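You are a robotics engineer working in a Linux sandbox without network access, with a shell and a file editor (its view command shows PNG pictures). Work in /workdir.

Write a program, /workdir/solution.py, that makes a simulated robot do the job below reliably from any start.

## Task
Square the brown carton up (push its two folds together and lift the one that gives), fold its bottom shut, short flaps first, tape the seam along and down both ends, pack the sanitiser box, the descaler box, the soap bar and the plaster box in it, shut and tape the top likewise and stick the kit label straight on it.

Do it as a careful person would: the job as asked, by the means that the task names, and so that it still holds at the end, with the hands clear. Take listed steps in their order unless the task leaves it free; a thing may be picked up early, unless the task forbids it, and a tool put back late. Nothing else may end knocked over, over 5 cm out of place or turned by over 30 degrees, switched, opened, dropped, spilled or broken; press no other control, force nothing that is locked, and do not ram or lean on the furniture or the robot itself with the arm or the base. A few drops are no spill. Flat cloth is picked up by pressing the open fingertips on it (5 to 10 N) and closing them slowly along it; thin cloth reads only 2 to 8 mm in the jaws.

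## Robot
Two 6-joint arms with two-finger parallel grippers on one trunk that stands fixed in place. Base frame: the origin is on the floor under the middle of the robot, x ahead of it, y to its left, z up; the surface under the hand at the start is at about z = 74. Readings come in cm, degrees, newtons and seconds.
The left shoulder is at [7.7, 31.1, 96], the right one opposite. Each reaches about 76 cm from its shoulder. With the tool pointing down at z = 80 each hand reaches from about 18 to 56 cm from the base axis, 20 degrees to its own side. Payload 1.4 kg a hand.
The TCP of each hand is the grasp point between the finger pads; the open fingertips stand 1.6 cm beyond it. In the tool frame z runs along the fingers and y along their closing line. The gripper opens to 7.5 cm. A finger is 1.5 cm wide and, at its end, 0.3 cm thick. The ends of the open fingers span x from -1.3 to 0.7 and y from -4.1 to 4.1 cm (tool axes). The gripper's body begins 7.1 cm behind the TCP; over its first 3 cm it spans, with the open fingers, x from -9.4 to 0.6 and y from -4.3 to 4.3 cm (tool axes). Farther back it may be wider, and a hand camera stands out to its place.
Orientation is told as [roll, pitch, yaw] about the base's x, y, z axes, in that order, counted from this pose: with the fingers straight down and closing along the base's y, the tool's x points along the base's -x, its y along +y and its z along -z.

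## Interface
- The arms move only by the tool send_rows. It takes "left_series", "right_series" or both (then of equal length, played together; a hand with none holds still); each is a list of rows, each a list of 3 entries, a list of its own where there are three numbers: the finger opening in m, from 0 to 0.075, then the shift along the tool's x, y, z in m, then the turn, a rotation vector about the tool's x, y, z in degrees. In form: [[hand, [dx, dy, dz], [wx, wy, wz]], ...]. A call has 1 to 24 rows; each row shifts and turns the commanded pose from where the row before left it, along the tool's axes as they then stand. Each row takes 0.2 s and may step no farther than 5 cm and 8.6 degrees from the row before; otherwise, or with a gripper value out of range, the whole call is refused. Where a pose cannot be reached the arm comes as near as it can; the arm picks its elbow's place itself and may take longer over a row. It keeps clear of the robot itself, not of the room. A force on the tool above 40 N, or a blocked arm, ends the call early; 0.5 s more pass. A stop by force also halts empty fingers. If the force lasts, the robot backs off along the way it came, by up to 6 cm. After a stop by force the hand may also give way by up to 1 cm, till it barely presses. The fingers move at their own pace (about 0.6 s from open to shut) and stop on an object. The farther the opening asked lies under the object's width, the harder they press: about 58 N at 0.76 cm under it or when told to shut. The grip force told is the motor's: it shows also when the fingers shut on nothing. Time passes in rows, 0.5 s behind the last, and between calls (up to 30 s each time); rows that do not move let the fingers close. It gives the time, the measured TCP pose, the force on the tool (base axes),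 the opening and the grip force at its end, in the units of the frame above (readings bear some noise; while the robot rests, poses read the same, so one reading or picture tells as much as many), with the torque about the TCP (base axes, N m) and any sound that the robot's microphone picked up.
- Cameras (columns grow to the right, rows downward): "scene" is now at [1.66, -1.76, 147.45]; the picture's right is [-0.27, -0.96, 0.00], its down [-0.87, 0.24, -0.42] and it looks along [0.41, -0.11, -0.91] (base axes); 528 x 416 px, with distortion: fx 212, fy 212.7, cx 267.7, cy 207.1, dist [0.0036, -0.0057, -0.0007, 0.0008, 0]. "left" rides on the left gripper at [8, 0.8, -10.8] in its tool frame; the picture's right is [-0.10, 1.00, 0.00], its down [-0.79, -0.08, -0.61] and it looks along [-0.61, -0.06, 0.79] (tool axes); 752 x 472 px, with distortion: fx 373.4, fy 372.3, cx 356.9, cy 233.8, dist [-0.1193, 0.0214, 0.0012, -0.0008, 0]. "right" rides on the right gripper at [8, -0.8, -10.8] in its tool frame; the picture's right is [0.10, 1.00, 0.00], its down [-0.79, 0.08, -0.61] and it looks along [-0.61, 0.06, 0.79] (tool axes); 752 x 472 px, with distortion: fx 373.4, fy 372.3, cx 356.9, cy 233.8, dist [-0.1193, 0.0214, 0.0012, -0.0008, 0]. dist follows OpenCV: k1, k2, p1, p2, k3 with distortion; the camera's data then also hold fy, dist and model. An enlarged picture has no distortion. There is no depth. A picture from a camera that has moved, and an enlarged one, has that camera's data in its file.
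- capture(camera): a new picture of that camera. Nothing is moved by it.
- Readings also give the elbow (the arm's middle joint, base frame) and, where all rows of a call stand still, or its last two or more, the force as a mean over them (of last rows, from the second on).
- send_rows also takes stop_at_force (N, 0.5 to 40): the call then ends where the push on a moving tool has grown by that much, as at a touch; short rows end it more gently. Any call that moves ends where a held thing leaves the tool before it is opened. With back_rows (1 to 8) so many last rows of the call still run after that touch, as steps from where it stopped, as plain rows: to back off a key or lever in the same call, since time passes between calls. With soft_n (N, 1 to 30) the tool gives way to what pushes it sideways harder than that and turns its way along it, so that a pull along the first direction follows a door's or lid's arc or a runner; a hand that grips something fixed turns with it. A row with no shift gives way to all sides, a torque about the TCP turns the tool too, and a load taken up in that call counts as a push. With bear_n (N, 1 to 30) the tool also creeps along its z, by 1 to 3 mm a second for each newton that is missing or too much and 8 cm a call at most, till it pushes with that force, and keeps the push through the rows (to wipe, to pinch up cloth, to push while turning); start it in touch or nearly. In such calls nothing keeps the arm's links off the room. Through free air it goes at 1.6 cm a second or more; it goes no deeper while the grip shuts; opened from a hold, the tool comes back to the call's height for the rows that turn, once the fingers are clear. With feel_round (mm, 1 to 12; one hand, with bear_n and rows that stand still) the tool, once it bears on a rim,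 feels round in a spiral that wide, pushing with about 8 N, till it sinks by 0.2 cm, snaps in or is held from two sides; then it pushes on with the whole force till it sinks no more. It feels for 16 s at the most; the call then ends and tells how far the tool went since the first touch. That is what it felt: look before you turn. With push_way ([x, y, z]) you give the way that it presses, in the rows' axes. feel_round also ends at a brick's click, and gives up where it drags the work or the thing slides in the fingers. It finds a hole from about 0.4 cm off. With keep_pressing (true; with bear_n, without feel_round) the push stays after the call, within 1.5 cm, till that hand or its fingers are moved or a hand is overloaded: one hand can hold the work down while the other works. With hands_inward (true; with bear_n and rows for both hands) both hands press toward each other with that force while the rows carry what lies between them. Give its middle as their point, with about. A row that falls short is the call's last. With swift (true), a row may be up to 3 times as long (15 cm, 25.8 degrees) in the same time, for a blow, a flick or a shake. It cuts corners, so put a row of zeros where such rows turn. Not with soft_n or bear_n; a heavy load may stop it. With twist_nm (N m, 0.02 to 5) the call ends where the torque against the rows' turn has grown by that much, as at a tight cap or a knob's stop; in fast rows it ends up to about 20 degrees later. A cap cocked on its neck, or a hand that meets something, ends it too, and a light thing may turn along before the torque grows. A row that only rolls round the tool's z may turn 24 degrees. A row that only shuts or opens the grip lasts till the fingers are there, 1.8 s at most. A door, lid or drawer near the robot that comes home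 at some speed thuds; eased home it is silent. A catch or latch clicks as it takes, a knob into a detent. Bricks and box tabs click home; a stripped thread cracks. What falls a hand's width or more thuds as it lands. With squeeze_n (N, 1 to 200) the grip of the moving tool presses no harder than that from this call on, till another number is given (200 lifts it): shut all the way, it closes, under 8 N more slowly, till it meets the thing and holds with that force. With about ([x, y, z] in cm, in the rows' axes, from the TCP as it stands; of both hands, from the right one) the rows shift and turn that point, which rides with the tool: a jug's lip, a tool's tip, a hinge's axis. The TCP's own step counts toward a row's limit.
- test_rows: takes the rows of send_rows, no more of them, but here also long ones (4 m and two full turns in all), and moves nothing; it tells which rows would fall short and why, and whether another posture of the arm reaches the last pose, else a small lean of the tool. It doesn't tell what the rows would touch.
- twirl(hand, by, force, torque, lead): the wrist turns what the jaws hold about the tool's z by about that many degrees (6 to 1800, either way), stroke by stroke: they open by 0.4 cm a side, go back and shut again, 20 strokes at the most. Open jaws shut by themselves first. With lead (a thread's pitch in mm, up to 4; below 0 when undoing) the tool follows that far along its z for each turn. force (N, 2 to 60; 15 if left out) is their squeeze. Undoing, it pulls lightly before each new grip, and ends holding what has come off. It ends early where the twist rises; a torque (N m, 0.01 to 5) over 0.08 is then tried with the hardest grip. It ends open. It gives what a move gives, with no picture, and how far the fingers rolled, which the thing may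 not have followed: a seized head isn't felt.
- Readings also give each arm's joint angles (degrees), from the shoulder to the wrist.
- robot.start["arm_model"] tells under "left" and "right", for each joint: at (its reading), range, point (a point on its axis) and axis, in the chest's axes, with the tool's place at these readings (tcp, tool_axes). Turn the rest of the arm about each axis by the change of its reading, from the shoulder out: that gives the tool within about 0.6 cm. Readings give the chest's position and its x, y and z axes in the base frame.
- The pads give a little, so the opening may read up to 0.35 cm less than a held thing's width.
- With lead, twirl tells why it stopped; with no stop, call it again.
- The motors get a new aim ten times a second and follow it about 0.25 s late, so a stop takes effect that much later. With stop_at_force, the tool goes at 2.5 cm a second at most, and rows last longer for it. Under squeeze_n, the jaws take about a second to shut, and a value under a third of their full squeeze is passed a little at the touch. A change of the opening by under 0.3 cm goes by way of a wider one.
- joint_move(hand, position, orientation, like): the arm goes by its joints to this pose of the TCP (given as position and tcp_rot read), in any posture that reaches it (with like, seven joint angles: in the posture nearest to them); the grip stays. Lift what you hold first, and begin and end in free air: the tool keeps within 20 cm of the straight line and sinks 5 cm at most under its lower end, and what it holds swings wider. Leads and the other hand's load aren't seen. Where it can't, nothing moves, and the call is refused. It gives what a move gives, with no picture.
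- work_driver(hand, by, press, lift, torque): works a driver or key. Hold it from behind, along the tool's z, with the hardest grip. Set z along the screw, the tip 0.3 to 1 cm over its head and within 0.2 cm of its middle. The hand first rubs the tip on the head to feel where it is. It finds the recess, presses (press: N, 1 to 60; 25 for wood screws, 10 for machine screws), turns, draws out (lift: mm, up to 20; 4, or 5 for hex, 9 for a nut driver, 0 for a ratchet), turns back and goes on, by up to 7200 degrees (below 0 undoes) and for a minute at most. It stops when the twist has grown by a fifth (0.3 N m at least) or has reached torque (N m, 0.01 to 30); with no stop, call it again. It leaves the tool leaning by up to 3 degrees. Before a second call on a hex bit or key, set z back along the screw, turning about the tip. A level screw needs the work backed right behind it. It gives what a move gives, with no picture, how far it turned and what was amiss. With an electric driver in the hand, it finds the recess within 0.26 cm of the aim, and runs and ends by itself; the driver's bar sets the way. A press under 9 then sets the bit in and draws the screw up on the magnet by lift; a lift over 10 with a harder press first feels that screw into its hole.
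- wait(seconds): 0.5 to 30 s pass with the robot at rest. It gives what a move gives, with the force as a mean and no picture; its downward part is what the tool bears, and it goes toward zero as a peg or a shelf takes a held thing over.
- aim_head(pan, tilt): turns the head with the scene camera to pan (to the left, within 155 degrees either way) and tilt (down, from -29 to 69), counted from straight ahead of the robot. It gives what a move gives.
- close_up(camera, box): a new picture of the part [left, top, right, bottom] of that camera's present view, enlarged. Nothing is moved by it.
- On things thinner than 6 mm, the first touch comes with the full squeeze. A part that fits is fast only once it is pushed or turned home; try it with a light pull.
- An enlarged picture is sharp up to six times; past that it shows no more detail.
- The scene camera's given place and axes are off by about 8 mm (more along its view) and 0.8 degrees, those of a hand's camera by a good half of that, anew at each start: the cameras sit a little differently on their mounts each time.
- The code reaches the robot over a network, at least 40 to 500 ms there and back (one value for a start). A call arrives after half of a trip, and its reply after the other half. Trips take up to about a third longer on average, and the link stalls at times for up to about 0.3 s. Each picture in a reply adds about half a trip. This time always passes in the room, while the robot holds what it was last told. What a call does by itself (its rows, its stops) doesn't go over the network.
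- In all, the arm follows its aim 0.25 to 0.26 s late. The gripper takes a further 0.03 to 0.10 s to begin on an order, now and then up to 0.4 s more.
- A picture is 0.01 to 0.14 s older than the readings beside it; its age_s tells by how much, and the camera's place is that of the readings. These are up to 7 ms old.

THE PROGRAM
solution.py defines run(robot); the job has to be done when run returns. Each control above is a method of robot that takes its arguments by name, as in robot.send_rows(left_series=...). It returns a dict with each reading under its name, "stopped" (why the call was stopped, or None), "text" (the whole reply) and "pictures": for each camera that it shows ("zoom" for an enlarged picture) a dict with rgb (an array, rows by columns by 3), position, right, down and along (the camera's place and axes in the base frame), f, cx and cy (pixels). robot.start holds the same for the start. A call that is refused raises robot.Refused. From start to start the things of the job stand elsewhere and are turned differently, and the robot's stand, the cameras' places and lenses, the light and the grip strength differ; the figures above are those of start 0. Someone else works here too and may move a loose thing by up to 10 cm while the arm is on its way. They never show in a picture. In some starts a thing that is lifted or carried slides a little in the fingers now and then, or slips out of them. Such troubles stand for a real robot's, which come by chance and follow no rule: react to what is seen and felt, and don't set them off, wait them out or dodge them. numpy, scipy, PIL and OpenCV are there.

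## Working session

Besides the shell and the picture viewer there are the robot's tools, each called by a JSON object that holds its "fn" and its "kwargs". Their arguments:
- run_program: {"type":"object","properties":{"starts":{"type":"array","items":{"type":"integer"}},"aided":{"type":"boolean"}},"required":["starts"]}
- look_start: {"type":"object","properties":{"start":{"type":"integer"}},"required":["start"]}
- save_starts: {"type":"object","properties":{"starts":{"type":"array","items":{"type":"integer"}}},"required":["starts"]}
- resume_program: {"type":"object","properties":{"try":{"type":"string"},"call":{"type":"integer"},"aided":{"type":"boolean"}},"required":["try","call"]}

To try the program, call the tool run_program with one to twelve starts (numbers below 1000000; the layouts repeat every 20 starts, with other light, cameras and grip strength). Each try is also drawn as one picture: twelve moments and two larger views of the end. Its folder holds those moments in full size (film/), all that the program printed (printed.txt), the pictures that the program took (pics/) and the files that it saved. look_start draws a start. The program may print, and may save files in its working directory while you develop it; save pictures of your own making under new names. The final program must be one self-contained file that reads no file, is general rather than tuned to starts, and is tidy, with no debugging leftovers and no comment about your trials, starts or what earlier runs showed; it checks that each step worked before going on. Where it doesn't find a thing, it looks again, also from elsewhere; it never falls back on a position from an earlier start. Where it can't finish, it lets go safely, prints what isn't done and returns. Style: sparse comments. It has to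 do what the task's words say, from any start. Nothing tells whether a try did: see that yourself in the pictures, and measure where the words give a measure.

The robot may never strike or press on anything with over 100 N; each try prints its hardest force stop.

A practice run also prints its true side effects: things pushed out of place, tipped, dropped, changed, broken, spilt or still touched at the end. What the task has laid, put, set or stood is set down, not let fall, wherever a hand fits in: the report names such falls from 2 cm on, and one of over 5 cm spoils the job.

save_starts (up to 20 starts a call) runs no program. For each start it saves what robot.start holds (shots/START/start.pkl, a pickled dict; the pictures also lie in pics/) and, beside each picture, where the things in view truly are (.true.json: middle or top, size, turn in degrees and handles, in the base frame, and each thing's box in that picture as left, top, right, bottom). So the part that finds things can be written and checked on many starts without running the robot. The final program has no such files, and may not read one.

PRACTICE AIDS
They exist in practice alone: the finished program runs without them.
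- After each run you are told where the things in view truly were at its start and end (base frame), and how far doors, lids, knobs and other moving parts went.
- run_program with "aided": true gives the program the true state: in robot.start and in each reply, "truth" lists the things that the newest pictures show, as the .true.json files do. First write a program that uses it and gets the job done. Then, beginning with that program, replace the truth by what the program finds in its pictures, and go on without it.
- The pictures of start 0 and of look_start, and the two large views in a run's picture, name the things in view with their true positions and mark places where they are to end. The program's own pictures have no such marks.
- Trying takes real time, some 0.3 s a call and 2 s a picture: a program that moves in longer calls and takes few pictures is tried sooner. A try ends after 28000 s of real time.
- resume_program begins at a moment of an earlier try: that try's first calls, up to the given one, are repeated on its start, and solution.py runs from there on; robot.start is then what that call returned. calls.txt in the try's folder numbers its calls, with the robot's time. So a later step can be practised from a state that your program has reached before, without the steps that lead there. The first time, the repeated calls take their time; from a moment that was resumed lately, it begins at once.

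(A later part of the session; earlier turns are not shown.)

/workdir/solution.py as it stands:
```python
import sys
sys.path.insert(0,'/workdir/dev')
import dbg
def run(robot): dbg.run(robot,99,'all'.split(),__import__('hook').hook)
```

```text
shut short flaps, try 2: an arm does not get past the robot itself
shut short flaps, try 3: a move was stopped: stopped in row 2 (right hand): the arm was blocked; the commanded pose is now the measured one

start 41: the program ran to its end; ended at 338 s after 145 calls; force stops 0; side effects: none; picture: runs/115_start41/film.png
truly, at the start (base frame, cm): brown carton middle [33.8, -28.3, 74.2], turned -73.0 degrees; sanitiser box middle [33.1, -8.1, 76.6], turned -180.0 degrees; brown carton inside top [29.6, -29.5, 81.3], turned -73.0 degrees; descaler box middle [21.1, -8.7, 76.3], turned -175.0 degrees; soap bar middle [32.7, 0.3, 76.1], turned -180.0 degrees; plaster box middle [20.7, -0.3, 76.2], turned -175.0 degrees; kit label middle [43.7, -1.6, 81.5], turned -97.0 degrees; brown carton back bottom flap middle [29.5, -44.1, 75.1], turned to 0.0 degrees (shut 90.0, open 0.0); brown carton front bottom flap middle [25.6, -30.7, 74.2], turned to 0.0 degrees (shut 90.0, open 0.0); brown carton left bottom flap middle [25.1, -27.7, 74.8], turned to 0.0 degrees (shut 90.0, open 0.0); brown carton back wall middle [37.8, -41.7, 75.1], turned to 178.0 degrees (shut 90.0, open 0.0); brown carton left wall middle [33.0, -25.4, 74.8], turned to 2.0 degrees (shut 90.0, open 0.0); brown carton back top flap middle [46.1, -39.2, 75.1], turned to 0.0 degrees (shut 90.0, open 0.0); brown carton front top flap middle [42.1, -25.8, 74.2], turned to 0.0 degrees (shut 90.0, open 0.0); brown carton left top flap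 middle [40.9, -23.0, 74.8], turned to 0.0 degrees (shut 90.0, open 0.0); red tape gun middle [33.8, -59.4, 76.9], turned 8.0 degrees
truly, at the end (base frame, cm): sanitiser box middle [33.1, -8.1, 76.6], turned -180.0 degrees; brown carton inside top [29.6, -29.5, 81.3], turned -73.0 degrees; descaler box middle [21.1, -8.7, 76.3], turned -175.0 degrees; soap bar middle [32.7, 0.3, 76.1], turned -180.0 degrees; plaster box middle [20.7, -0.3, 76.2], turned -175.0 degrees; kit label middle [43.7, -1.6, 81.5], turned -97.0 degrees; brown carton back bottom flap middle [29.5, -44.1, 75.1], turned to 0.0 degrees (shut 90.0, open 0.0); red tape gun middle [33.8, -59.4, 76.9], turned 8.0 degrees; brown carton back wall middle [37.8, -41.7, 75.1], turned to 178.0 degrees (shut 90.0, open 0.0); brown carton front bottom flap middle [25.6, -30.7, 74.2], turned to 0.0 degrees (shut 90.0, open 0.0); brown carton left bottom flap middle [25.1, -27.7, 74.8], turned to 0.0 degrees (shut 90.0, open 0.0); folded teal t-shirt middle [48.4, 57.8, 76.9], turned -89.0 degrees; brown carton back top flap middle [46.1, -39.2, 75.1], turned to 0.0 degrees (shut 90.0, open 0.0); brown carton left wall middle [33.0, -25.4, 74.8], turned to 2.0 degrees (shut 90.0, open 0.0); folded teal t-shirt middle [49.1, 58.1, 74.9], turned -91.0 degrees; brown carton front top flap middle [42.1, -25.8, 74.2], turned to 0.0 degrees (shut 90.0, open 0.0)
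truly, parts that move: brown carton back bottom flap turns from 90 (shut) to 0 (open) degrees: 0 at the start, 0 to 0 on the way, 0 at the end; brown carton front bottom flap turns from 90 (shut) to 0 (open) degrees: 0 at the start, 0 to 0 on the way, 0 at the end; brown carton left bottom flap turns from 90 (shut) to 0 (open) degrees: 0 at the start, 0 to 0 on the way, 0 at the end; brown carton back wall turns from 90 (shut) to 0 (open) degrees: 178 at the start, 178 to 178 on the way, 178 at the end; brown carton left wall turns from 90 (shut) to 0 (open) degrees: 2 at the start, 2 to 2 on the way, 2 at the end; brown carton back top flap turns from 90 (shut) to 0 (open) degrees: 0 at the start, 0 to 0 on the way, 0 at the end; brown carton front top flap turns from 90 (shut) to 0 (open) degrees: 0 at the start, 0 to 0 on the way, 0 at the end; brown carton left top flap turns from 90 (shut) to 0 (open) degrees: 0 at the start, 0 to 0 on the way, 0 at the end
survey, try 1: the label was not found
survey, try 2: the label was not found
survey, try 3: the label was not found

start 45: the program ran to its end; ended at 302 s after 143 calls; force stops 0; side effects: none; picture: runs/115_start45/film.png
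truly, at the start (base frame, cm): brown carton middle [31.7, -20.2, 74.2], turned -91.0 degrees; sanitiser box middle [35.6, 24.3, 76.6], turned -90.0 degrees; brown carton inside top [27.3, -20.1, 81.3], turned -91.0 degrees; descaler box middle [36.1, 12.3, 76.3], turned -85.0 degrees; soap bar middle [27.2, 23.9, 76.1], turned -90.0 degrees; plaster box middle [27.7, 11.9, 76.2], turned -85.0 degrees; kit label middle [50.1, 8.5, 81.5], turned -104.0 degrees; brown carton left wall middle [31.8, -17.2, 74.8], turned to 2.0 degrees (shut 90.0, open 0.0); brown carton left top flap middle [40.1, -17.4, 74.8], turned to 0.0 degrees (shut 90.0, open 0.0); brown carton front top flap middle [40.4, -20.4, 74.2], turned to 0.0 degrees (shut 90.0, open 0.0); brown carton left bottom flap middle [23.6, -17.0, 74.8], turned to 0.0 degrees (shut 90.0, open 0.0); brown carton front bottom flap middle [23.1, -20.0, 74.2], turned to 0.0 degrees (shut 90.0, open 0.0); brown carton back wall middle [31.4, -34.2, 75.1], turned to 178.0 degrees (shut 90.0, open 0.0); brown carton back top flap middle [40.0, -34.4, 75.1], turned to 0.0 degrees (shut 90.0, open 0.0); brown carton back bottom flap middle [22.8, -34.0, 75.1], turned to 0.0 degrees (shut 90.0, open 0.0); stores board middle [31.7, 18.1, 74.4], turned -87.0 degrees
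truly, at the end (base frame, cm): brown carton middle [44.6, -12.9, 74.2], turned -98.0 degrees; sanitiser box middle [35.6, 24.3, 76.6], turned -90.0 degrees; brown carton inside top [40.2, -12.3, 81.3], turned -98.0 degrees; descaler box middle [36.1, 12.3, 76.3], turned -85.0 degrees; soap bar middle [27.2, 23.9, 76.1], turned -90.0 degrees; plaster box middle [27.7, 11.9, 76.2], turned -85.0 degrees; kit label middle [50.1, 8.5, 81.5], turned -104.0 degrees; red tape gun middle [36.0, -61.9, 76.9], turned 5.0 degrees; brown carton right bottom flap middle [34.2, -28.6, 74.5], turned to 1.3 degrees (shut 90.0, open 0.0); brown carton back bottom flap middle [34.2, -25.6, 75.5], turned to -7.9 degrees (shut 90.0, open 0.0); brown carton right wall middle [42.4, -29.7, 74.4], turned to 2.0 degrees (shut 90.0, open 0.0); brown carton back wall middle [42.8, -26.7, 75.1], turned to 178.0 degrees (shut 90.0, open 0.0); stores board middle [31.7, 18.1, 74.4], turned -87.0 degrees; folded teal t-shirt middle [53.4, 62.8, 76.9], turned -89.0 degrees; brown carton right top flap middle [50.5, -30.8, 74.4], turned to -0.0 degrees (shut 90.0, open 0.0); brown carton back top flap middle [51.3, -27.9, 75.1], turned to -0.0 degrees (shut 90.0, open 0.0)
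truly, parts that move: brown carton left wall turns from 90 (shut) to 0 (open) degrees: 2 at the start, 2 to 2 on the way, 2 at the end; brown carton left top flap turns from 90 (shut) to 0 (open) degrees: 0 at the start, 0 to 0 on the way, 0 at the end; brown carton front top flap turns from 90 (shut) to 0 (open) degrees: 0 at the start, 0 to 0.1 on the way, 0.1 at the end; brown carton left bottom flap turns from 90 (shut) to 0 (open) degrees: 0 at the start, -1.4 to 0 on the way, -1.3 at the end; brown carton front bottom flap turns from 90 (shut) to 0 (open) degrees: 0 at the start, 0 to 1.9 on the way, 1.3 at the end; brown carton back wall turns from 90 (shut) to 0 (open) degrees: 178 at the start, 178 to 178 on the way, 178 at the end; brown carton back top flap turns from 90 (shut) to 0 (open) degrees: 0 at the start, 0 to 0 on the way, -0 at the end; brown carton back bottom flap turns from 90 (shut) to 0 (open) degrees: 0 at the start, -38.9 to 0.5 on the way, -7.9 at the end
open up, try 1: the carton has not opened
open up, try 2: an arm does not get past the robot itself
open up, try 3: an arm does not get past the robot itself

start 54: the program ran to its end; ended at 1877 s after 919 calls; force stops 0; side effects: none; picture: runs/115_start54/film.png
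truly, at the start (base frame, cm): brown carton middle [32.9, -14.1, 74.2], turned -75.0 degrees; sanitiser box middle [34.7, 23.1, 76.6], turned -106.0 degrees; brown carton inside top [28.6, -15.3, 81.3], turned -75.0 degrees; descaler box middle [32.0, 11.4, 76.3], turned -101.0 degrees; soap bar middle [26.6, 25.0, 76.1], turned -106.0 degrees; plaster box middle [23.8, 13.3, 76.2], turned -101.0 degrees; kit label middle [49.9, 9.3, 81.5], turned -56.0 degrees; stores board middle [29.3, 18.2, 74.4], turned -103.0 degrees; brown carton left wall middle [32.1, -11.2, 74.8], turned to 2.0 degrees (shut 90.0, open 0.0); brown carton left bottom flap middle [24.1, -13.3, 74.8], turned to 0.0 degrees (shut 90.0, open 0.0); brown carton front bottom flap middle [24.5, -16.4, 74.2], turned to 0.0 degrees (shut 90.0, open 0.0); brown carton left top flap middle [40.1, -9.1, 74.8], turned to 0.0 degrees (shut 90.0, open 0.0); brown carton front top flap middle [41.2, -11.9, 74.2], turned to 0.0 degrees (shut 90.0, open 0.0); brown carton back wall middle [36.5, -27.6, 75.1], turned to 178.0 degrees (shut 90.0, open 0.0); brown carton back bottom flap middle [28.2, -29.9, 75.1], turned to 0.0 degrees (shut 90.0, open 0.0); label feeder middle [53.1, 11.4, 77.7], turned -56.0 degrees
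truly, at the end (base frame, cm): brown carton middle [41.1, -23.6, 79.4], turned 170.0 degrees; sanitiser box middle [31.1, -3.7, 75.8], turned -119.0 degrees; brown carton inside top [42.3, -16.6, 74.9], turned 170.0 degrees; descaler box middle [32.0, 11.4, 76.3], turned -101.0 degrees; soap bar middle [26.6, 25.0, 76.1], turned -106.0 degrees; plaster box middle [36.8, -13.1, 76.2], turned 169.0 degrees; kit label middle [49.9, 9.4, 81.5], turned -57.0 degrees; red tape gun middle [36.9, -55.7, 76.9], turned 20.0 degrees; brown carton front top flap middle [41.1, -23.5, 88.1], turned to 0.4 degrees (shut 90.0, open 0.0); brown carton right top flap middle [35.5, -15.1, 84.4], turned to 83.8 degrees (shut 90.0, open 0.0); brown carton right wall middle [32.0, -14.7, 79.3], turned to 87.3 degrees (shut 90.0, open 0.0); stores board middle [29.3, 18.2, 74.4], turned -103.0 degrees; brown carton front bottom flap middle [41.7, -20.2, 74.3], turned to 89.5 degrees (shut 90.0, open 0.0); brown carton left top flap middle [52.1, -18.1, 87.6], turned to -1.0 degrees (shut 90.0, open 0.0); folded teal t-shirt middle [53.4, 67.8, 76.9], turned -89.0 degrees; brown carton right bottom flap middle [35.5, -15.3, 74.6], turned to 89.7 degrees (shut 90.0, open 0.0)
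truly, parts that move: brown carton left wall turns from 90 (shut) to 0 (open) degrees: 2 at the start, 2 to 135 on the way, 87.3 at the end; brown carton left bottom flap turns from 90 (shut) to 0 (open) degrees: 0 at the start, -1.1 to 144.4 on the way, 89.7 at the end; brown carton front bottom flap turns from 90 (shut) to 0 (open) degrees: 0 at the start, -9.7 to 90.3 on the way, 89.5 at the end; brown carton left top flap turns from 90 (shut) to 0 (open) degrees: 0 at the start, -6.8 to 2.5 on the way, -1 at the end; brown carton front top flap turns from 90 (shut) to 0 (open) degrees: 0 at the start, -1.1 to 12.2 on the way, 0.4 at the end; brown carton back wall turns from 90 (shut) to 0 (open) degrees: 178 at the start, 45 to 178 on the way, 92.7 at the end; brown carton back bottom flap turns from 90 (shut) to 0 (open) degrees: 0 at the start, -37.6 to 90.3 on the way, 89.2 at the end; brown carton back top flap turns from 90 (shut) to 0 (open) degrees: 0 at the start, -3.5 to 3.3 on the way, -1.2 at the end
splay, try 1: the near flap has not bent outward
splay, try 2: the near flap has not bent outward
splay, try 3: the near flap has not bent outward
pack, try 1: the sanitiser box is not in the jaws
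pack, try 2: an arm does not get past the robot itself
pack, try 3: an arm does not get past the robot itself
pack, try 1: an arm does not get past the robot itself
pack, try 2: an arm does not get past the robot itself
pack, try 3: an arm does not get past the robot itself
pack, try 1: an arm does not get past the robot itself
pack, try 2: an arm does not get past the robot itself
pack, try 3: an arm does not get past the robot itself
start near flap, try 1: the near flap has not bent inward
start near flap, try 2: the near flap has not bent inward
shut short flaps, try 1: an arm does not get past the robot itself
shut short flaps, try 2: an arm does not get past the robot itself
shut short flaps, try 3: an arm does not get past the robot itself

start 55: the program ran to its end; ended at 1614 s after 804 calls; force stops 0; side effects: none; picture: runs/115_start55/film.png
truly, at the start (base frame, cm): brown carton middle [36.4, -11.2, 74.2], turned 14.0 degrees; sanitiser box middle [38.1, 30.1, 76.6], turned -95.0 degrees; brown carton inside top [37.5, -15.5, 81.3], turned 14.0 degrees; descaler box middle [37.6, 18.1, 76.3], turned -90.0 degrees; soap bar middle [29.7, 30.4, 76.1], turned -95.0 degrees; plaster box middle [29.2, 18.5, 76.2], turned -90.0 degrees; kit label middle [56.6, 21.0, 81.5], turned -119.0 degrees; brown carton left wall middle [33.5, -11.9, 74.8], turned to 2.0 degrees (shut 90.0, open 0.0); brown carton left top flap middle [31.5, -4.0, 74.8], turned to 0.0 degrees (shut 90.0, open 0.0); brown carton left bottom flap middle [35.5, -19.9, 74.8], turned to 0.0 degrees (shut 90.0, open 0.0); brown carton front top flap middle [34.3, -2.8, 74.2], turned to 0.0 degrees (shut 90.0, open 0.0); brown carton front bottom flap middle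 [38.5, -19.6, 74.2], turned to 0.0 degrees (shut 90.0, open 0.0); brown carton back wall middle [50.0, -7.8, 75.1], turned to 178.0 degrees (shut 90.0, open 0.0); stores board middle [33.6, 24.3, 74.4], turned -92.0 degrees; brown carton back top flap middle [47.8, 0.6, 75.1], turned to 0.0 degrees (shut 90.0, open 0.0); brown carton back bottom flap middle [52.1, -16.1, 75.1], turned to 0.0 degrees (shut 90.0, open 0.0)
truly, at the end (base frame, cm): brown carton middle [42.6, -23.0, 79.2], turned 163.0 degrees; sanitiser box middle [47.8, -13.3, 76.5], turned 160.0 degrees; brown carton inside top [44.8, -16.1, 74.8], turned 163.0 degrees; descaler box middle [46.0, -19.7, 76.2], turned 162.0 degrees; soap bar middle [38.6, -17.3, 76.0], turned 162.0 degrees; plaster box middle [40.0, -11.2, 76.2], turned -16.0 degrees; kit label middle [56.6, 21.0, 81.5], turned -119.0 degrees; brown carton front top flap middle [42.6, -23.0, 87.9], turned to 0.5 degrees (shut 90.0, open 0.0); red tape gun middle [43.2, -52.9, 76.9], turned 21.0 degrees; stores board middle [33.6, 24.3, 74.4], turned -92.0 degrees; brown carton right top flap middle [38.2, -14.0, 84.3], turned to 85.3 degrees (shut 90.0, open 0.0); brown carton right wall middle [34.8, -13.0, 79.3], turned to 87.3 degrees (shut 90.0, open 0.0); brown carton left top flap middle [54.2, -19.2, 87.5], turned to -0.7 degrees (shut 90.0, open 0.0); brown carton front bottom flap middle [43.7, -19.6, 74.2], turned to 89.6 degrees (shut 90.0, open 0.0)
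truly, parts that move: brown carton left wall turns from 90 (shut) to 0 (open) degrees: 2 at the start, 2 to 135 on the way, 87.3 at the end; brown carton left top flap turns from 90 (shut) to 0 (open) degrees: 0 at the start, -2.2 to 2 on the way, -0.7 at the end; brown carton left bottom flap turns from 90 (shut) to 0 (open) degrees: 0 at the start, 0 to 144.7 on the way, 89.6 at the end; brown carton front top flap turns from 90 (shut) to 0 (open) degrees: 0 at the start, -1 to 11.2 on the way, 0.5 at the end; brown carton front bottom flap turns from 90 (shut) to 0 (open) degrees: 0 at the start, -9.9 to 90.3 on the way, 89.6 at the end; brown carton back wall turns from 90 (shut) to 0 (open) degrees: 178 at the start, 45 to 178 on the way, 92.7 at the end; brown carton back top flap turns from 90 (shut) to 0 (open) degrees: 0 at the start, -10.4 to 4.2 on the way, -1.5 at the end; brown carton back bottom flap turns from 90 (shut) to 0 (open) degrees: 0 at the start, -38.8 to 90.3 on the way, 89.5 at the end
pack, try 1: a move was stopped: stopped in row 4 (left hand): the held thing left the tool; the commanded pose is now the measured one
start near flap, try 1: the near flap has not bent inward
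shut short flaps, try 1: a move was stopped: stopped in row 2 (left hand): the arm was blocked (arm near the other arm); the commanded pose is now the measured one
shut short flaps, try 2: a flap does not give
shut short flaps, try 3: an arm does not get past the robot itself
```

```bash
cd /workdir; ls; wc -l src/*.py; cat tools/sec.sh; cat tools/go.sh; ls runs | tail -14
```

```text
dev
pics
runs
shots
solution.py
src
start0
tools
view
   150 src/a_kin.py
   216 src/b_motion.py
   139 src/c_room.py
   151 src/d_sight.py
   356 src/e_things.py
   241 src/f_watch.py
   277 src/g_tube.py
   378 src/h_flaps.py
   215 src/i_tape.py
   144 src/j_pack.py
   111 src/k_label.py
    31 src/l_job.py
  2409 total
#!/bin/bash
# sec.sh run from to [v]: log between two step numbers; v keeps the move lines
awk -v a="$2" -v b="$3" '/^== /{on=($2>=a && $2<=b)} on' /workdir/runs/$1/log.txt | if [ -n "$4" ]; then cat; else grep -v "^ *[0-9]* [LR] "; fi | sed 's/  */ /g;s/\[ /[/g;s/ \]/]/g;s/None/-/g;s/\. / /g;s/\.\]/]/g;s/-0\([] ]\)/0\1/g'
#!/bin/bash
# go.sh last "verbose steps": write the dev runner as solution.py
cat > /workdir/solution.py <<E
import sys
sys.path.insert(0,'/workdir/dev')
import dbg
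def run(robot): dbg.run(robot,${1:-99},'$2'.split(),__import__('hook').hook)
E
114_start35
114_start37
115_start41
115_start45
115_start46
115_start48
115_start50
115_start52
115_start53
115_start54
115_start55
115_start56
115_start58
115_start59
```

```bash
cd /workdir; cat src/h_flaps.py
```

```text
# ---------------------------------------------------------------- flaps

class Flap:
    """A flap at the carton's upper end, about one point of its hinge."""

    def __init__(self, carton, side, shift=0.0):
        across, sign = Rz(carton.corner) @ carton.u, 1 if side in (PORT, FAR) else -1
        self.along, offset, drop = (carton.u, SHORT * across, 0) if side % 2 else (across, LONG * carton.u, 0.35)
        self.inward = sign * Rz(-90 if side % 2 else 90) @ self.along
        self.hinge = carton(0, 0, carton.rim - drop) + shift * self.along + sign * offset

    def out(self, angle):
        return self.inward * sin(angle) + Z * cos(angle)

    def normal(self, angle):
        return self.out(angle + 90)

    def point(self, angle, r, gap=0.0):
        return self.hinge + r * self.out(angle) - gap * self.normal(angle)

    def polar(self, fingertip):
        """The flap's angle under a fingertip, and how far from the hinge and along it that lies."""
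        inward, up, along = np.array([self.inward, Z, self.along]) @ (fingertip - self.hinge)
        r = np.hypot(inward, up)
        return np.degrees(np.arctan2(inward, up) + np.arcsin(0.5 / max(1, r))), r, along

    def pinch(self, slant, angle, back=0.0, force=ZERO, grip=None, facing=1):
        R = frame(self.along * sin(slant) - self.out(angle) * cos(slant), -facing * self.along)
        p = self.point(angle, 4.6 + back / 3) - back * R[:, 2]
        return Way(p, R, force, np.cross(self.hinge - p, force), grip)

    def approach(self, axes, angle):
        return [tip(self.point(angle, r, 3), axes(angle), grip=0) for r in (9, 5.3)]

    def stroke(self, axes, start, end):
        return self.approach(axes, start) + [tip(self.point(a, 5.3), axes(a)) for a in np.linspace(start, end, 5)]

    def retreat(self, axes):
        path = (90, 5.3, 0.5), (75, 5.3, 1.5), (45, 5.3, 3.5), (20, 8, 3)
        return [tip(self.point(*at), axes(at[0])) for at in path]


def leaning(along, azimuth, first, last=None):
    """Tool axes for each angle of a flap, with the lean going from a first to a last one."""
    return lambda angle: lean(Rz(azimuth) @ along, np.interp(angle, (10, 70), (first, last or first)), -along)


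def steady(R):
    return lambda angle: R


def closing(angle):
    """How far from its hinge a flap is pressed."""
    return np.interp(angle, (90, 130), (5.3, 4.3))


def plunging(angle):
    """The same for a finger that ends straight down, so as not to skew the walls."""
    return max(4.4, 3.1 / sin(max(angle, 90)))


class Folder(Squarer):
    """Folds the flaps of the standing carton, and moves it or turns it over."""

    SHUT = 77
    SLANTS = (0, 0.55), (0.25, 0.5), (0.4, 0.4), (0.2, 0.7), (0.45, 0.6), (0.6, 0.45), (0.8, 0.6), (0.6, 0.9), (0.8, 1.2)

    def true_up(self):
        """Takes both long flaps and pushes the two folds together, far past square: the walls spring back."""
        self.park()
        seeing = {'flaps': [PORT, STARBOARD], 'corners': (40, 55, 70, 85, 100)}
        carton = self.see_carton(**seeing)
        if carton.corner > 85:
            return
        sides, bends, end = {LEFT: PORT, RIGHT: STARBOARD}, {LEFT: -22, RIGHT: -10}, 137

        def way(name, slant, place, corner, effort=0.0, back=0.0, grip=None):
            push = -self.hands[name].arm.side * effort * Rz(corner) @ place.v
            angle = carton.flaps[sides[name]] if place is carton else bends[name]
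            pinch = Flap(carton.changed(place, corner), sides[name], 0.5).pinch(slant, angle, back, push, grip)
            return pinch._replace(torque=pinch.torque - SHORT * effort * Z)
        first, last = (carton, carton.corner), (self.spot, 90)
        stations = [(carton.toward(self.spot, t), carton.corner + t * (end - carton.corner), 1.5 + 3.5 * t)
                    for t in np.linspace(0.2, 1, 5)]
        slants = {name: self.choose(name, options, lambda slant: [
            way(name, slant, *station) for station in ((*first, 0, 7), first, *stations[::2], (*last, 0, 7))],
            ('carton', 'arm')) for name, options in ((LEFT, (50, 60, 40)), (RIGHT, (0, 15, -15, 30)))}

        def both(*stations, **options):
            self.move(**{name: [way(name, slants[name], *station) for station in stations] for name in HANDS}, **options)
        for name in HANDS:
            self.travel(name, way(name, slants[name], *first, 0, 7, 4.5))
        self.confirm_carton()
        both((*first, 0, 3.5), step=2)
        self.settle(*HANDS)
        both(first, step=1.5)
        self.settle(*HANDS)
        self.grip_card(*HANDS)
        both(*stations, step=1, hold=1)
        for effort in 6.5, 8, 9.5:
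            lags = [hand.goal.p - hand.p for hand in (self.left, self.right)]
            if (lags[0] - lags[1]) @ Rz(end) @ self.spot.v < 1.2:
                break
            both((self.spot, end, effort), step=1, hold=1)
        self.call('wait', seconds=5)
        both((self.spot, (end + 90) / 2, 1), last, step=1, hold=1)
        both((*last, 0, 0, 5), hold=3)
        both((*last, 0, 7), step=2)
        self.keep(carton.changed(self.spot, 90))
        self.park()
        if self.see_carton(**seeing).corner < 83:
            raise Trouble('the carton has not come square')

    def see_standing(self, **options):
        """Sees the carton, and first brings it back if it has left its spot."""
        self.park()
        for _ in range(3):
            carton = self.see_carton(**options)
            if norm(carton.o - self.spot.o) < 3.5 and abs(wrap(carton.yaw - self.spot.yaw)) < 9:
                return carton
            upright = [side for side in (PORT, FAR, STARBOARD) if abs(carton.flaps[side]) < 35]
            if upright:
                self.drag(upright)
            else:
                self.carry()
        raise Trouble('the carton does not stay on its spot')

    def drag(self, sides):
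        """Slides the carton onto its spot by one of these flaps."""
        carton = self.carton

        def ways(side, slant, facing):
            flaps = [Flap(carton.changed(carton.toward(self.spot, t)), side) for t in (0, 0, 0.25, 0.5, 0.75, 1, 1)]
            return [flap.pinch(slant, carton.flaps[side], back, grip=grip, facing=facing)
                    for flap, back, grip in zip(flaps, (7, 0, 0, 0, 0, 0, 7), (4, 4, 0, 0, 0, 0, 4))]
        name, *grasp = max(itertools.product(HANDS, sides, (0, 20, -20, 40, -40, 55), (1, -1)),
                           key=lambda option: self.ease(option[0], ways(*option[1:]), ('carton', 'arm')))
        before, first, *carried, after = ways(*grasp)
        self.travel(name, before)
        self.confirm_carton()
        self.go(name, first, step=2)
        self.settle(name)
        self.grip_card(name)
        self.go(name, [raised(way, 0.4) for way in carried], step=1.2, hold=2)
        self.set_grip(name, 4)
        self.go(name, after, step=2)
        self.keep(carton.changed(self.spot))
        self.park(name)

    def carry(self, turn=0):
        """Takes the carton between two fingertips, near its top end, and sets it on its spot. Lifted, it turns
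        upright with their spin and by its own weight."""
        carton, spot = self.carton, self.spot
        centre = carton.middle + 3.1 * carton.axes[:, 2] * (-1 if carton.stance == INVERTED else 1)
        start, height = Place(centre, carton.yaw), centre[2] - TABLE
        high, low = (17, 8) if turn else (height + 0.4, height)
        path = [(start, high, t) for t in np.linspace(0, 1, 1 + abs(turn) // 45)]
        path += [(start.toward(spot, t), high, 1) for t in (0.5, 1)]
        first, last = (start, height, 0), (spot, low, 1)
        steer = {name: ZERO for name in HANDS}

        def way(name, posture, place, z, t, force=5.0, gap=0.0):
            (ahead, down), middle, share = posture
            arm, roll = self.hands[name].arm, middle + 1.09 * share * turn * (t - 0.5)
            point, inward = place(0, -arm.side * (7.35 + gap), z), arm.side * place.v
            R = frame(inward + ahead * place.u - down * Z, -X)
            for _ in range(4):
                R = R @ Rz(arm.side * (roll - arm.solve(point - 1.4 * R[:, 2], R)[0][5]))
            return tip(point, R, force * inward + (force > 0) * steer[name], 0)

        def cost(posture):
            return 12 * max(0.1 * norm(posture[0]), norm(posture[0]) - 0.68) + 10 * (1 - posture[2])
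        options = [(slant, middle, share) for slant in self.SLANTS for middle in (0, -18, -30, 45, -90, 90)
                   for share in (1, 0.9, 0.8) if abs(middle) + 0.545 * share * abs(turn) < 112]
        postures = {name: prefer(options, cost, lambda posture: self.ease(name, [
            way(name, posture, *station, 0, gap) for station in (first, *path, last)
            for gap in (0, 3)[:1 + (station in (first, last))]], ('carton', 'arm'))) for name in HANDS}

        def both(*stations, **options):
            self.move(**{name: [way(name, postures[name], *station) for station in stations] for name in HANDS}, **options)

        def level():
            """Two soft arms that press on each other slide apart unless each is pushed back in line."""
            for name, hand in self.hands.items():
                lag = hand.goal.p - hand.p
                steer[name] = np.clip(0.7 * steer[name] + 0.9 * (lag - (lag @ carton.v) * carton.v), -3.5, 3.5)
        for name in HANDS:
            self.travel(name, way(name, postures[name], start, height + 4, 0, 0, 5))
        self.confirm_carton()
        both((*first, 0, 2.5), step=2)
        self.settle(*HANDS)
        both((*first, 0), step=1)
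        both(first, step=0.7, hold=2)
        self.rescue = lambda: self.move(step=1, **{
            name: Way(vec(*hand.p[:2], min(hand.p[2], TABLE + 10.5)), force=hand.goal.force)
            for name, hand in self.hands.items()})
        for station in ((start, (height + high) / 2, 0), path[0], *path, (spot, (high + low) / 2, 1), last):
            both(station, step=2 if turn and station[1] == high else 1)
            level()
        self.rescue = None
        both((*last, 0), step=1)
        both((*last, 0, 2.5), (spot, low + 5, 1, 0, 5.5), step=1.5)
        self.keep(Carton(UPRIGHT, (*spot.o[:2], spot.yaw, 90, 0, 0, 0, 0)) if turn else carton.changed(spot))
        self.park()

    def turn_over(self):
        turns = {INVERTED: 180, FACING: 90, AVERTED: -90, UPRIGHT: 0}
        self.park()
        for _ in range(3):
            guesses = [Carton(stance, (*self.carton.values[:3], 90, *[90 * (stance == INVERTED)] * 4)) for stance in turns]
            stance = self.see_carton(*guesses, by_tape=True).stance
            if stance == UPRIGHT:
                return
            self.carry(turns[stance])
        raise Trouble('the carton has not turned over')

    @contextlib.contextmanager
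    def holding(self, name, side, bent):
        """Holds the carton by one flap, and gives the way that does so against a force."""
        flap, angle = Flap(self.carton, side, 2 if side == PORT else -1), self.carton.flaps[side]
        pinch, slants = flap.pinch, (40, 50, 60) if side == PORT else (20, 30, 40, 50)
        slant = self.choose(name, slants, lambda slant: [pinch(slant, angle, 7), pinch(slant, bent)], ('carton', 'arm'))
        self.travel(name, pinch(slant, angle, 7, grip=4))
        self.confirm_carton()
        self.go(name, pinch(slant, angle), step=2)
        self.settle(name)
        self.grip_card(name)
        self.go(name, pinch(slant, bent, force=-5 * Z), step=1)
        self.refit(self.carton.changed(flaps={side: bent}))
        yield lambda force: pinch(slant, bent, force=force - 5 * Z)
        self.park(OTHER[name])
        self.go(name, pinch(slant, bent))
        self.set_grip(name, 4)
        self.go(name, pinch(slant, bent, 7), step=2)
        self.park(name)

    def press(self, name, flap, axes, angle, end, force, brace, radius=lambda angle: 5.3):
        """Bends a flap stage by stage, harder where it lags, while the other hand takes up the push."""
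        aside = outward = 0.0
        for _ in range(16):
            goal, way = min(angle + 19, end), min(90, angle + 8)
            point = flap.point(goal, radius(goal) + outward, 0.5) + aside * flap.along
            self.move(step=0.6, **{name: tip(point, axes(goal), force * flap.normal(way)),
                                   OTHER[name]: brace(force * cos(way))})
            now, r, along = flap.polar(self.hands[name].fingertip)
            if r < 2.5:
                raise Trouble('the finger has slid down a flap')
            if now > end - 5 or 138 < now < angle + 1:
                return
            aside = np.clip(0.7 * aside - 0.6 * along, -2, 2)
            outward = np.clip(0.7 * outward + 0.8 * (radius(now) - r), 0, 1.5) * (now < 85)
            if now < min(angle + 7, end):
                force = min(force + 1.2, 12)
            angle = max(now, angle)
        if angle < end - 20:
            raise Trouble('a flap does not give')

    def fold(self, name, flap, options, start, end, hold, seconds=5, radius=closing):
        axes = prefer(options, lambda axes: 1.5 * options.index(axes),
                      lambda axes: self.ease(name, flap.stroke(axes, start, end), ('carton', 'arm')))
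        above, behind = flap.approach(axes, start)
        self.travel(name, above)
        self.go(name, behind, step=2)
        self.settle(name)
        self.go(name, tip(flap.point(start, radius(start), 0.5), axes(start)), step=1)
        self.press(name, flap, axes, start if start < -25 else max(0, start), end, 4.5,
                   lambda push: hold(-push * flap.inward), radius)
        self.call('wait', seconds=seconds)
        self.go(name, flap.retreat(axes), step=1.5)

    def splay(self):
        """Bends the near flap outward, to make room for the hand in the carton."""
        loose = [NEAR, FAR]
        carton = self.see_standing(flaps=loose)
        if carton.flaps[NEAR] < -55:
            return
        with self.holding(RIGHT, FAR, 0) as hold:
            flap = Flap(self.carton, NEAR, 1)
            flap.inward = -flap.inward
            options = [leaning(-carton.v, azimuth, first, last) for last in (20, 28, 35)
                       for azimuth, first in ((10, 30), (20, 38), (30, 45))]
            self.fold(LEFT, flap, options, -carton.flaps[NEAR], 110,
                      lambda force: hold(force / 2 - 4 * Z))
            self.keep(self.carton.changed(flaps={NEAR: -72}))
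        if self.see_carton(flaps=loose).flaps[NEAR] > -55:
            raise Trouble('the near flap has not bent outward')

    def raise_flap(self, flap, start, hold):
        """Brings a splayed flap back up, with the side of the fingers against its edge."""
        def sloping(azimuth, first):
            return lambda angle: thin(Rz(azimuth) @ flap.inward, np.interp(angle, (-60, -15), (first, 36)))

        def edge(axes, angle, gap=0.6, force=0.0, depth=1.8):
            R = axes(angle)
            ahead = R[:, 1] * np.sign(R[:, 1] @ flap.inward)
            return tip(flap.point(angle, FLAP) + depth * R[:, 2] - gap * flap.inward, R, force * ahead, 0)

        def ways(axes):
            return ([edge(axes, start, 3, 0, -3), edge(axes, start, 2.8)]
                    + [edge(axes, angle, 0.6, 4.5, 2.2) for angle in np.linspace(start, -15, 5)])
        axes = self.choose(LEFT, [sloping(azimuth, first) for first in (32, 26, 21) for azimuth in (-12, -25)],
                           lambda axes: ways(axes)[:2] + flap.stroke(axes, -15, 55), ('carton', 'arm'))
        above, behind, *rising = ways(axes)
        self.travel(LEFT, above)
        self.move(left=behind, step=2)
        self.settle(LEFT)
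        self.move(left=rising, right=hold(-3 * flap.inward), step=0.7, hold=1)
        self.press(LEFT, flap, axes, -15, 55, 4.5, lambda push: hold(-push * flap.inward))
        self.move(left=[tip(flap.point(*at), axes(0)) for at in ((45, 5.3, 1), (20, 5.5, 2), (10, 8.5, 3))], step=1.5)
        self.keep(self.carton.changed(flaps={NEAR: 15}))

    def start_near_flap(self):
        """Bends the near flap halfway in; from then on it keeps the walls square."""
        loose = [NEAR, PORT, FAR]
        carton = self.see_standing(flaps=loose)
        angle, u = carton.flaps[NEAR], carton.u
        if angle > 30:
            return
        with self.holding(RIGHT, FAR, 0) as hold:
            if angle < -25:
                self.raise_flap(Flap(self.carton, NEAR, 1), angle, hold)
            # The fingers' slanted side must lean clear of the flap's edge.
            angle = max(0, self.carton.flaps[NEAR])
            options = [leaning(u, azimuth, max(last, 52 - angle), last) for azimuth, last in ((-15, 32), (-15, 36), (-15, 40), (-25, 45))]
            self.fold(LEFT, Flap(self.carton, NEAR), options, angle - 5, 130, hold)
            self.keep(self.carton.changed(flaps={NEAR: 70}))
        if self.see_carton(flaps=loose).flaps[NEAR] < 30:
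            raise Trouble('the near flap has not bent inward')

    def shut_short_flaps(self):
        """Bends both short flaps far down into the carton, so that they spring back no more than level."""
        loose = [NEAR, PORT, FAR]
        carton = self.see_standing(flaps=loose)
        far, u = carton.flaps[FAR], carton.u
        with self.holding(LEFT, PORT, -30 if carton.stance == INVERTED else -15) as hold:
            self.fold(RIGHT, Flap(self.carton, NEAR), [leaning(u, 15, 15)], 60, 150, hold, 8, plunging)
            self.keep(self.carton.changed(flaps={NEAR: 88}))
            if far < self.SHUT + 7:
                options = [leaning(u, azimuth, slant, 24) for slant, azimuth in ((30, 0), (38, 8), (45, 12), (52, 15))]
                self.fold(RIGHT, Flap(self.carton, FAR), options, far - 10, 150, hold, 8)
                self.keep(self.carton.changed(flaps={FAR: 88}))
        if min(self.see_carton(flaps=loose).flaps[[NEAR, FAR]]) < self.SHUT:
            raise Trouble('a short flap stands too high')

    def bend_long_flap(self, name):
        """Bends the long flap on this hand's side down, with the other hand against the opposite wall."""
        other, loose = OTHER[name], [PORT, STARBOARD]
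        if name == LEFT and self.attempt > 1 and self.see_standing(flaps=loose).flaps[PORT] < 25:
            self.shut_short_flaps()
        carton = self.see_standing(flaps=loose)
        u, v, sides = carton.u, carton.v, {LEFT: PORT, RIGHT: STARBOARD}
        flap, opposite = Flap(carton, sides[name], -2), Flap(carton, sides[other], -2)
        start = carton.flaps[sides[name]] - 10
        if start > 28:
            return
        options = {LEFT: [frame(-k * v + j * u - Z, -u) for k, j in ((0.6, 0.7), (0.7, 1), (0.9, 1.3))],
                   RIGHT: [frame(0.6 * v + 0.25 * u - Z, -X)]}

        def wall(R, force=0.0, gap=0.6, z=-1.2):
            return tip(opposite.point(0, z, gap), R, force * opposite.inward, 0)
        axes = self.choose(name, map(steady, options[name]), lambda axes: flap.stroke(axes, start, 90), ('carton', 'arm'))
        R = self.choose(other, options[other], lambda R: [wall(R, 0, 5, 7), wall(R)], ('carton', 'arm'))
        above, behind = flap.approach(axes, start)
        self.travel(name, above)
        self.travel(other, wall(R, 0, 6, 8))
        self.confirm_carton()
        self.move(step=2, **{name: behind, other: wall(R, 0, 4)})
        self.settle(*HANDS)
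        self.move(step=1, **{name: tip(flap.point(start, 5.3, 0.5), axes(0)), other: wall(R)})
        self.press(name, flap, axes, start + 15, 90, 6.5, lambda push: wall(R, push), lambda angle: 5.8)
        self.call('wait', seconds=3)
        self.move(step=1.5, **{name: flap.retreat(axes), other: [wall(R, 0, 4)] * 3 + [wall(R, 0, 6, 7)]})
        self.keep(carton.changed(flaps={sides[name]: 52}))
        self.park()
        if self.see_carton(flaps=loose).flaps[sides[name]] < 38:
            raise Trouble('a long flap has not bent down')
```

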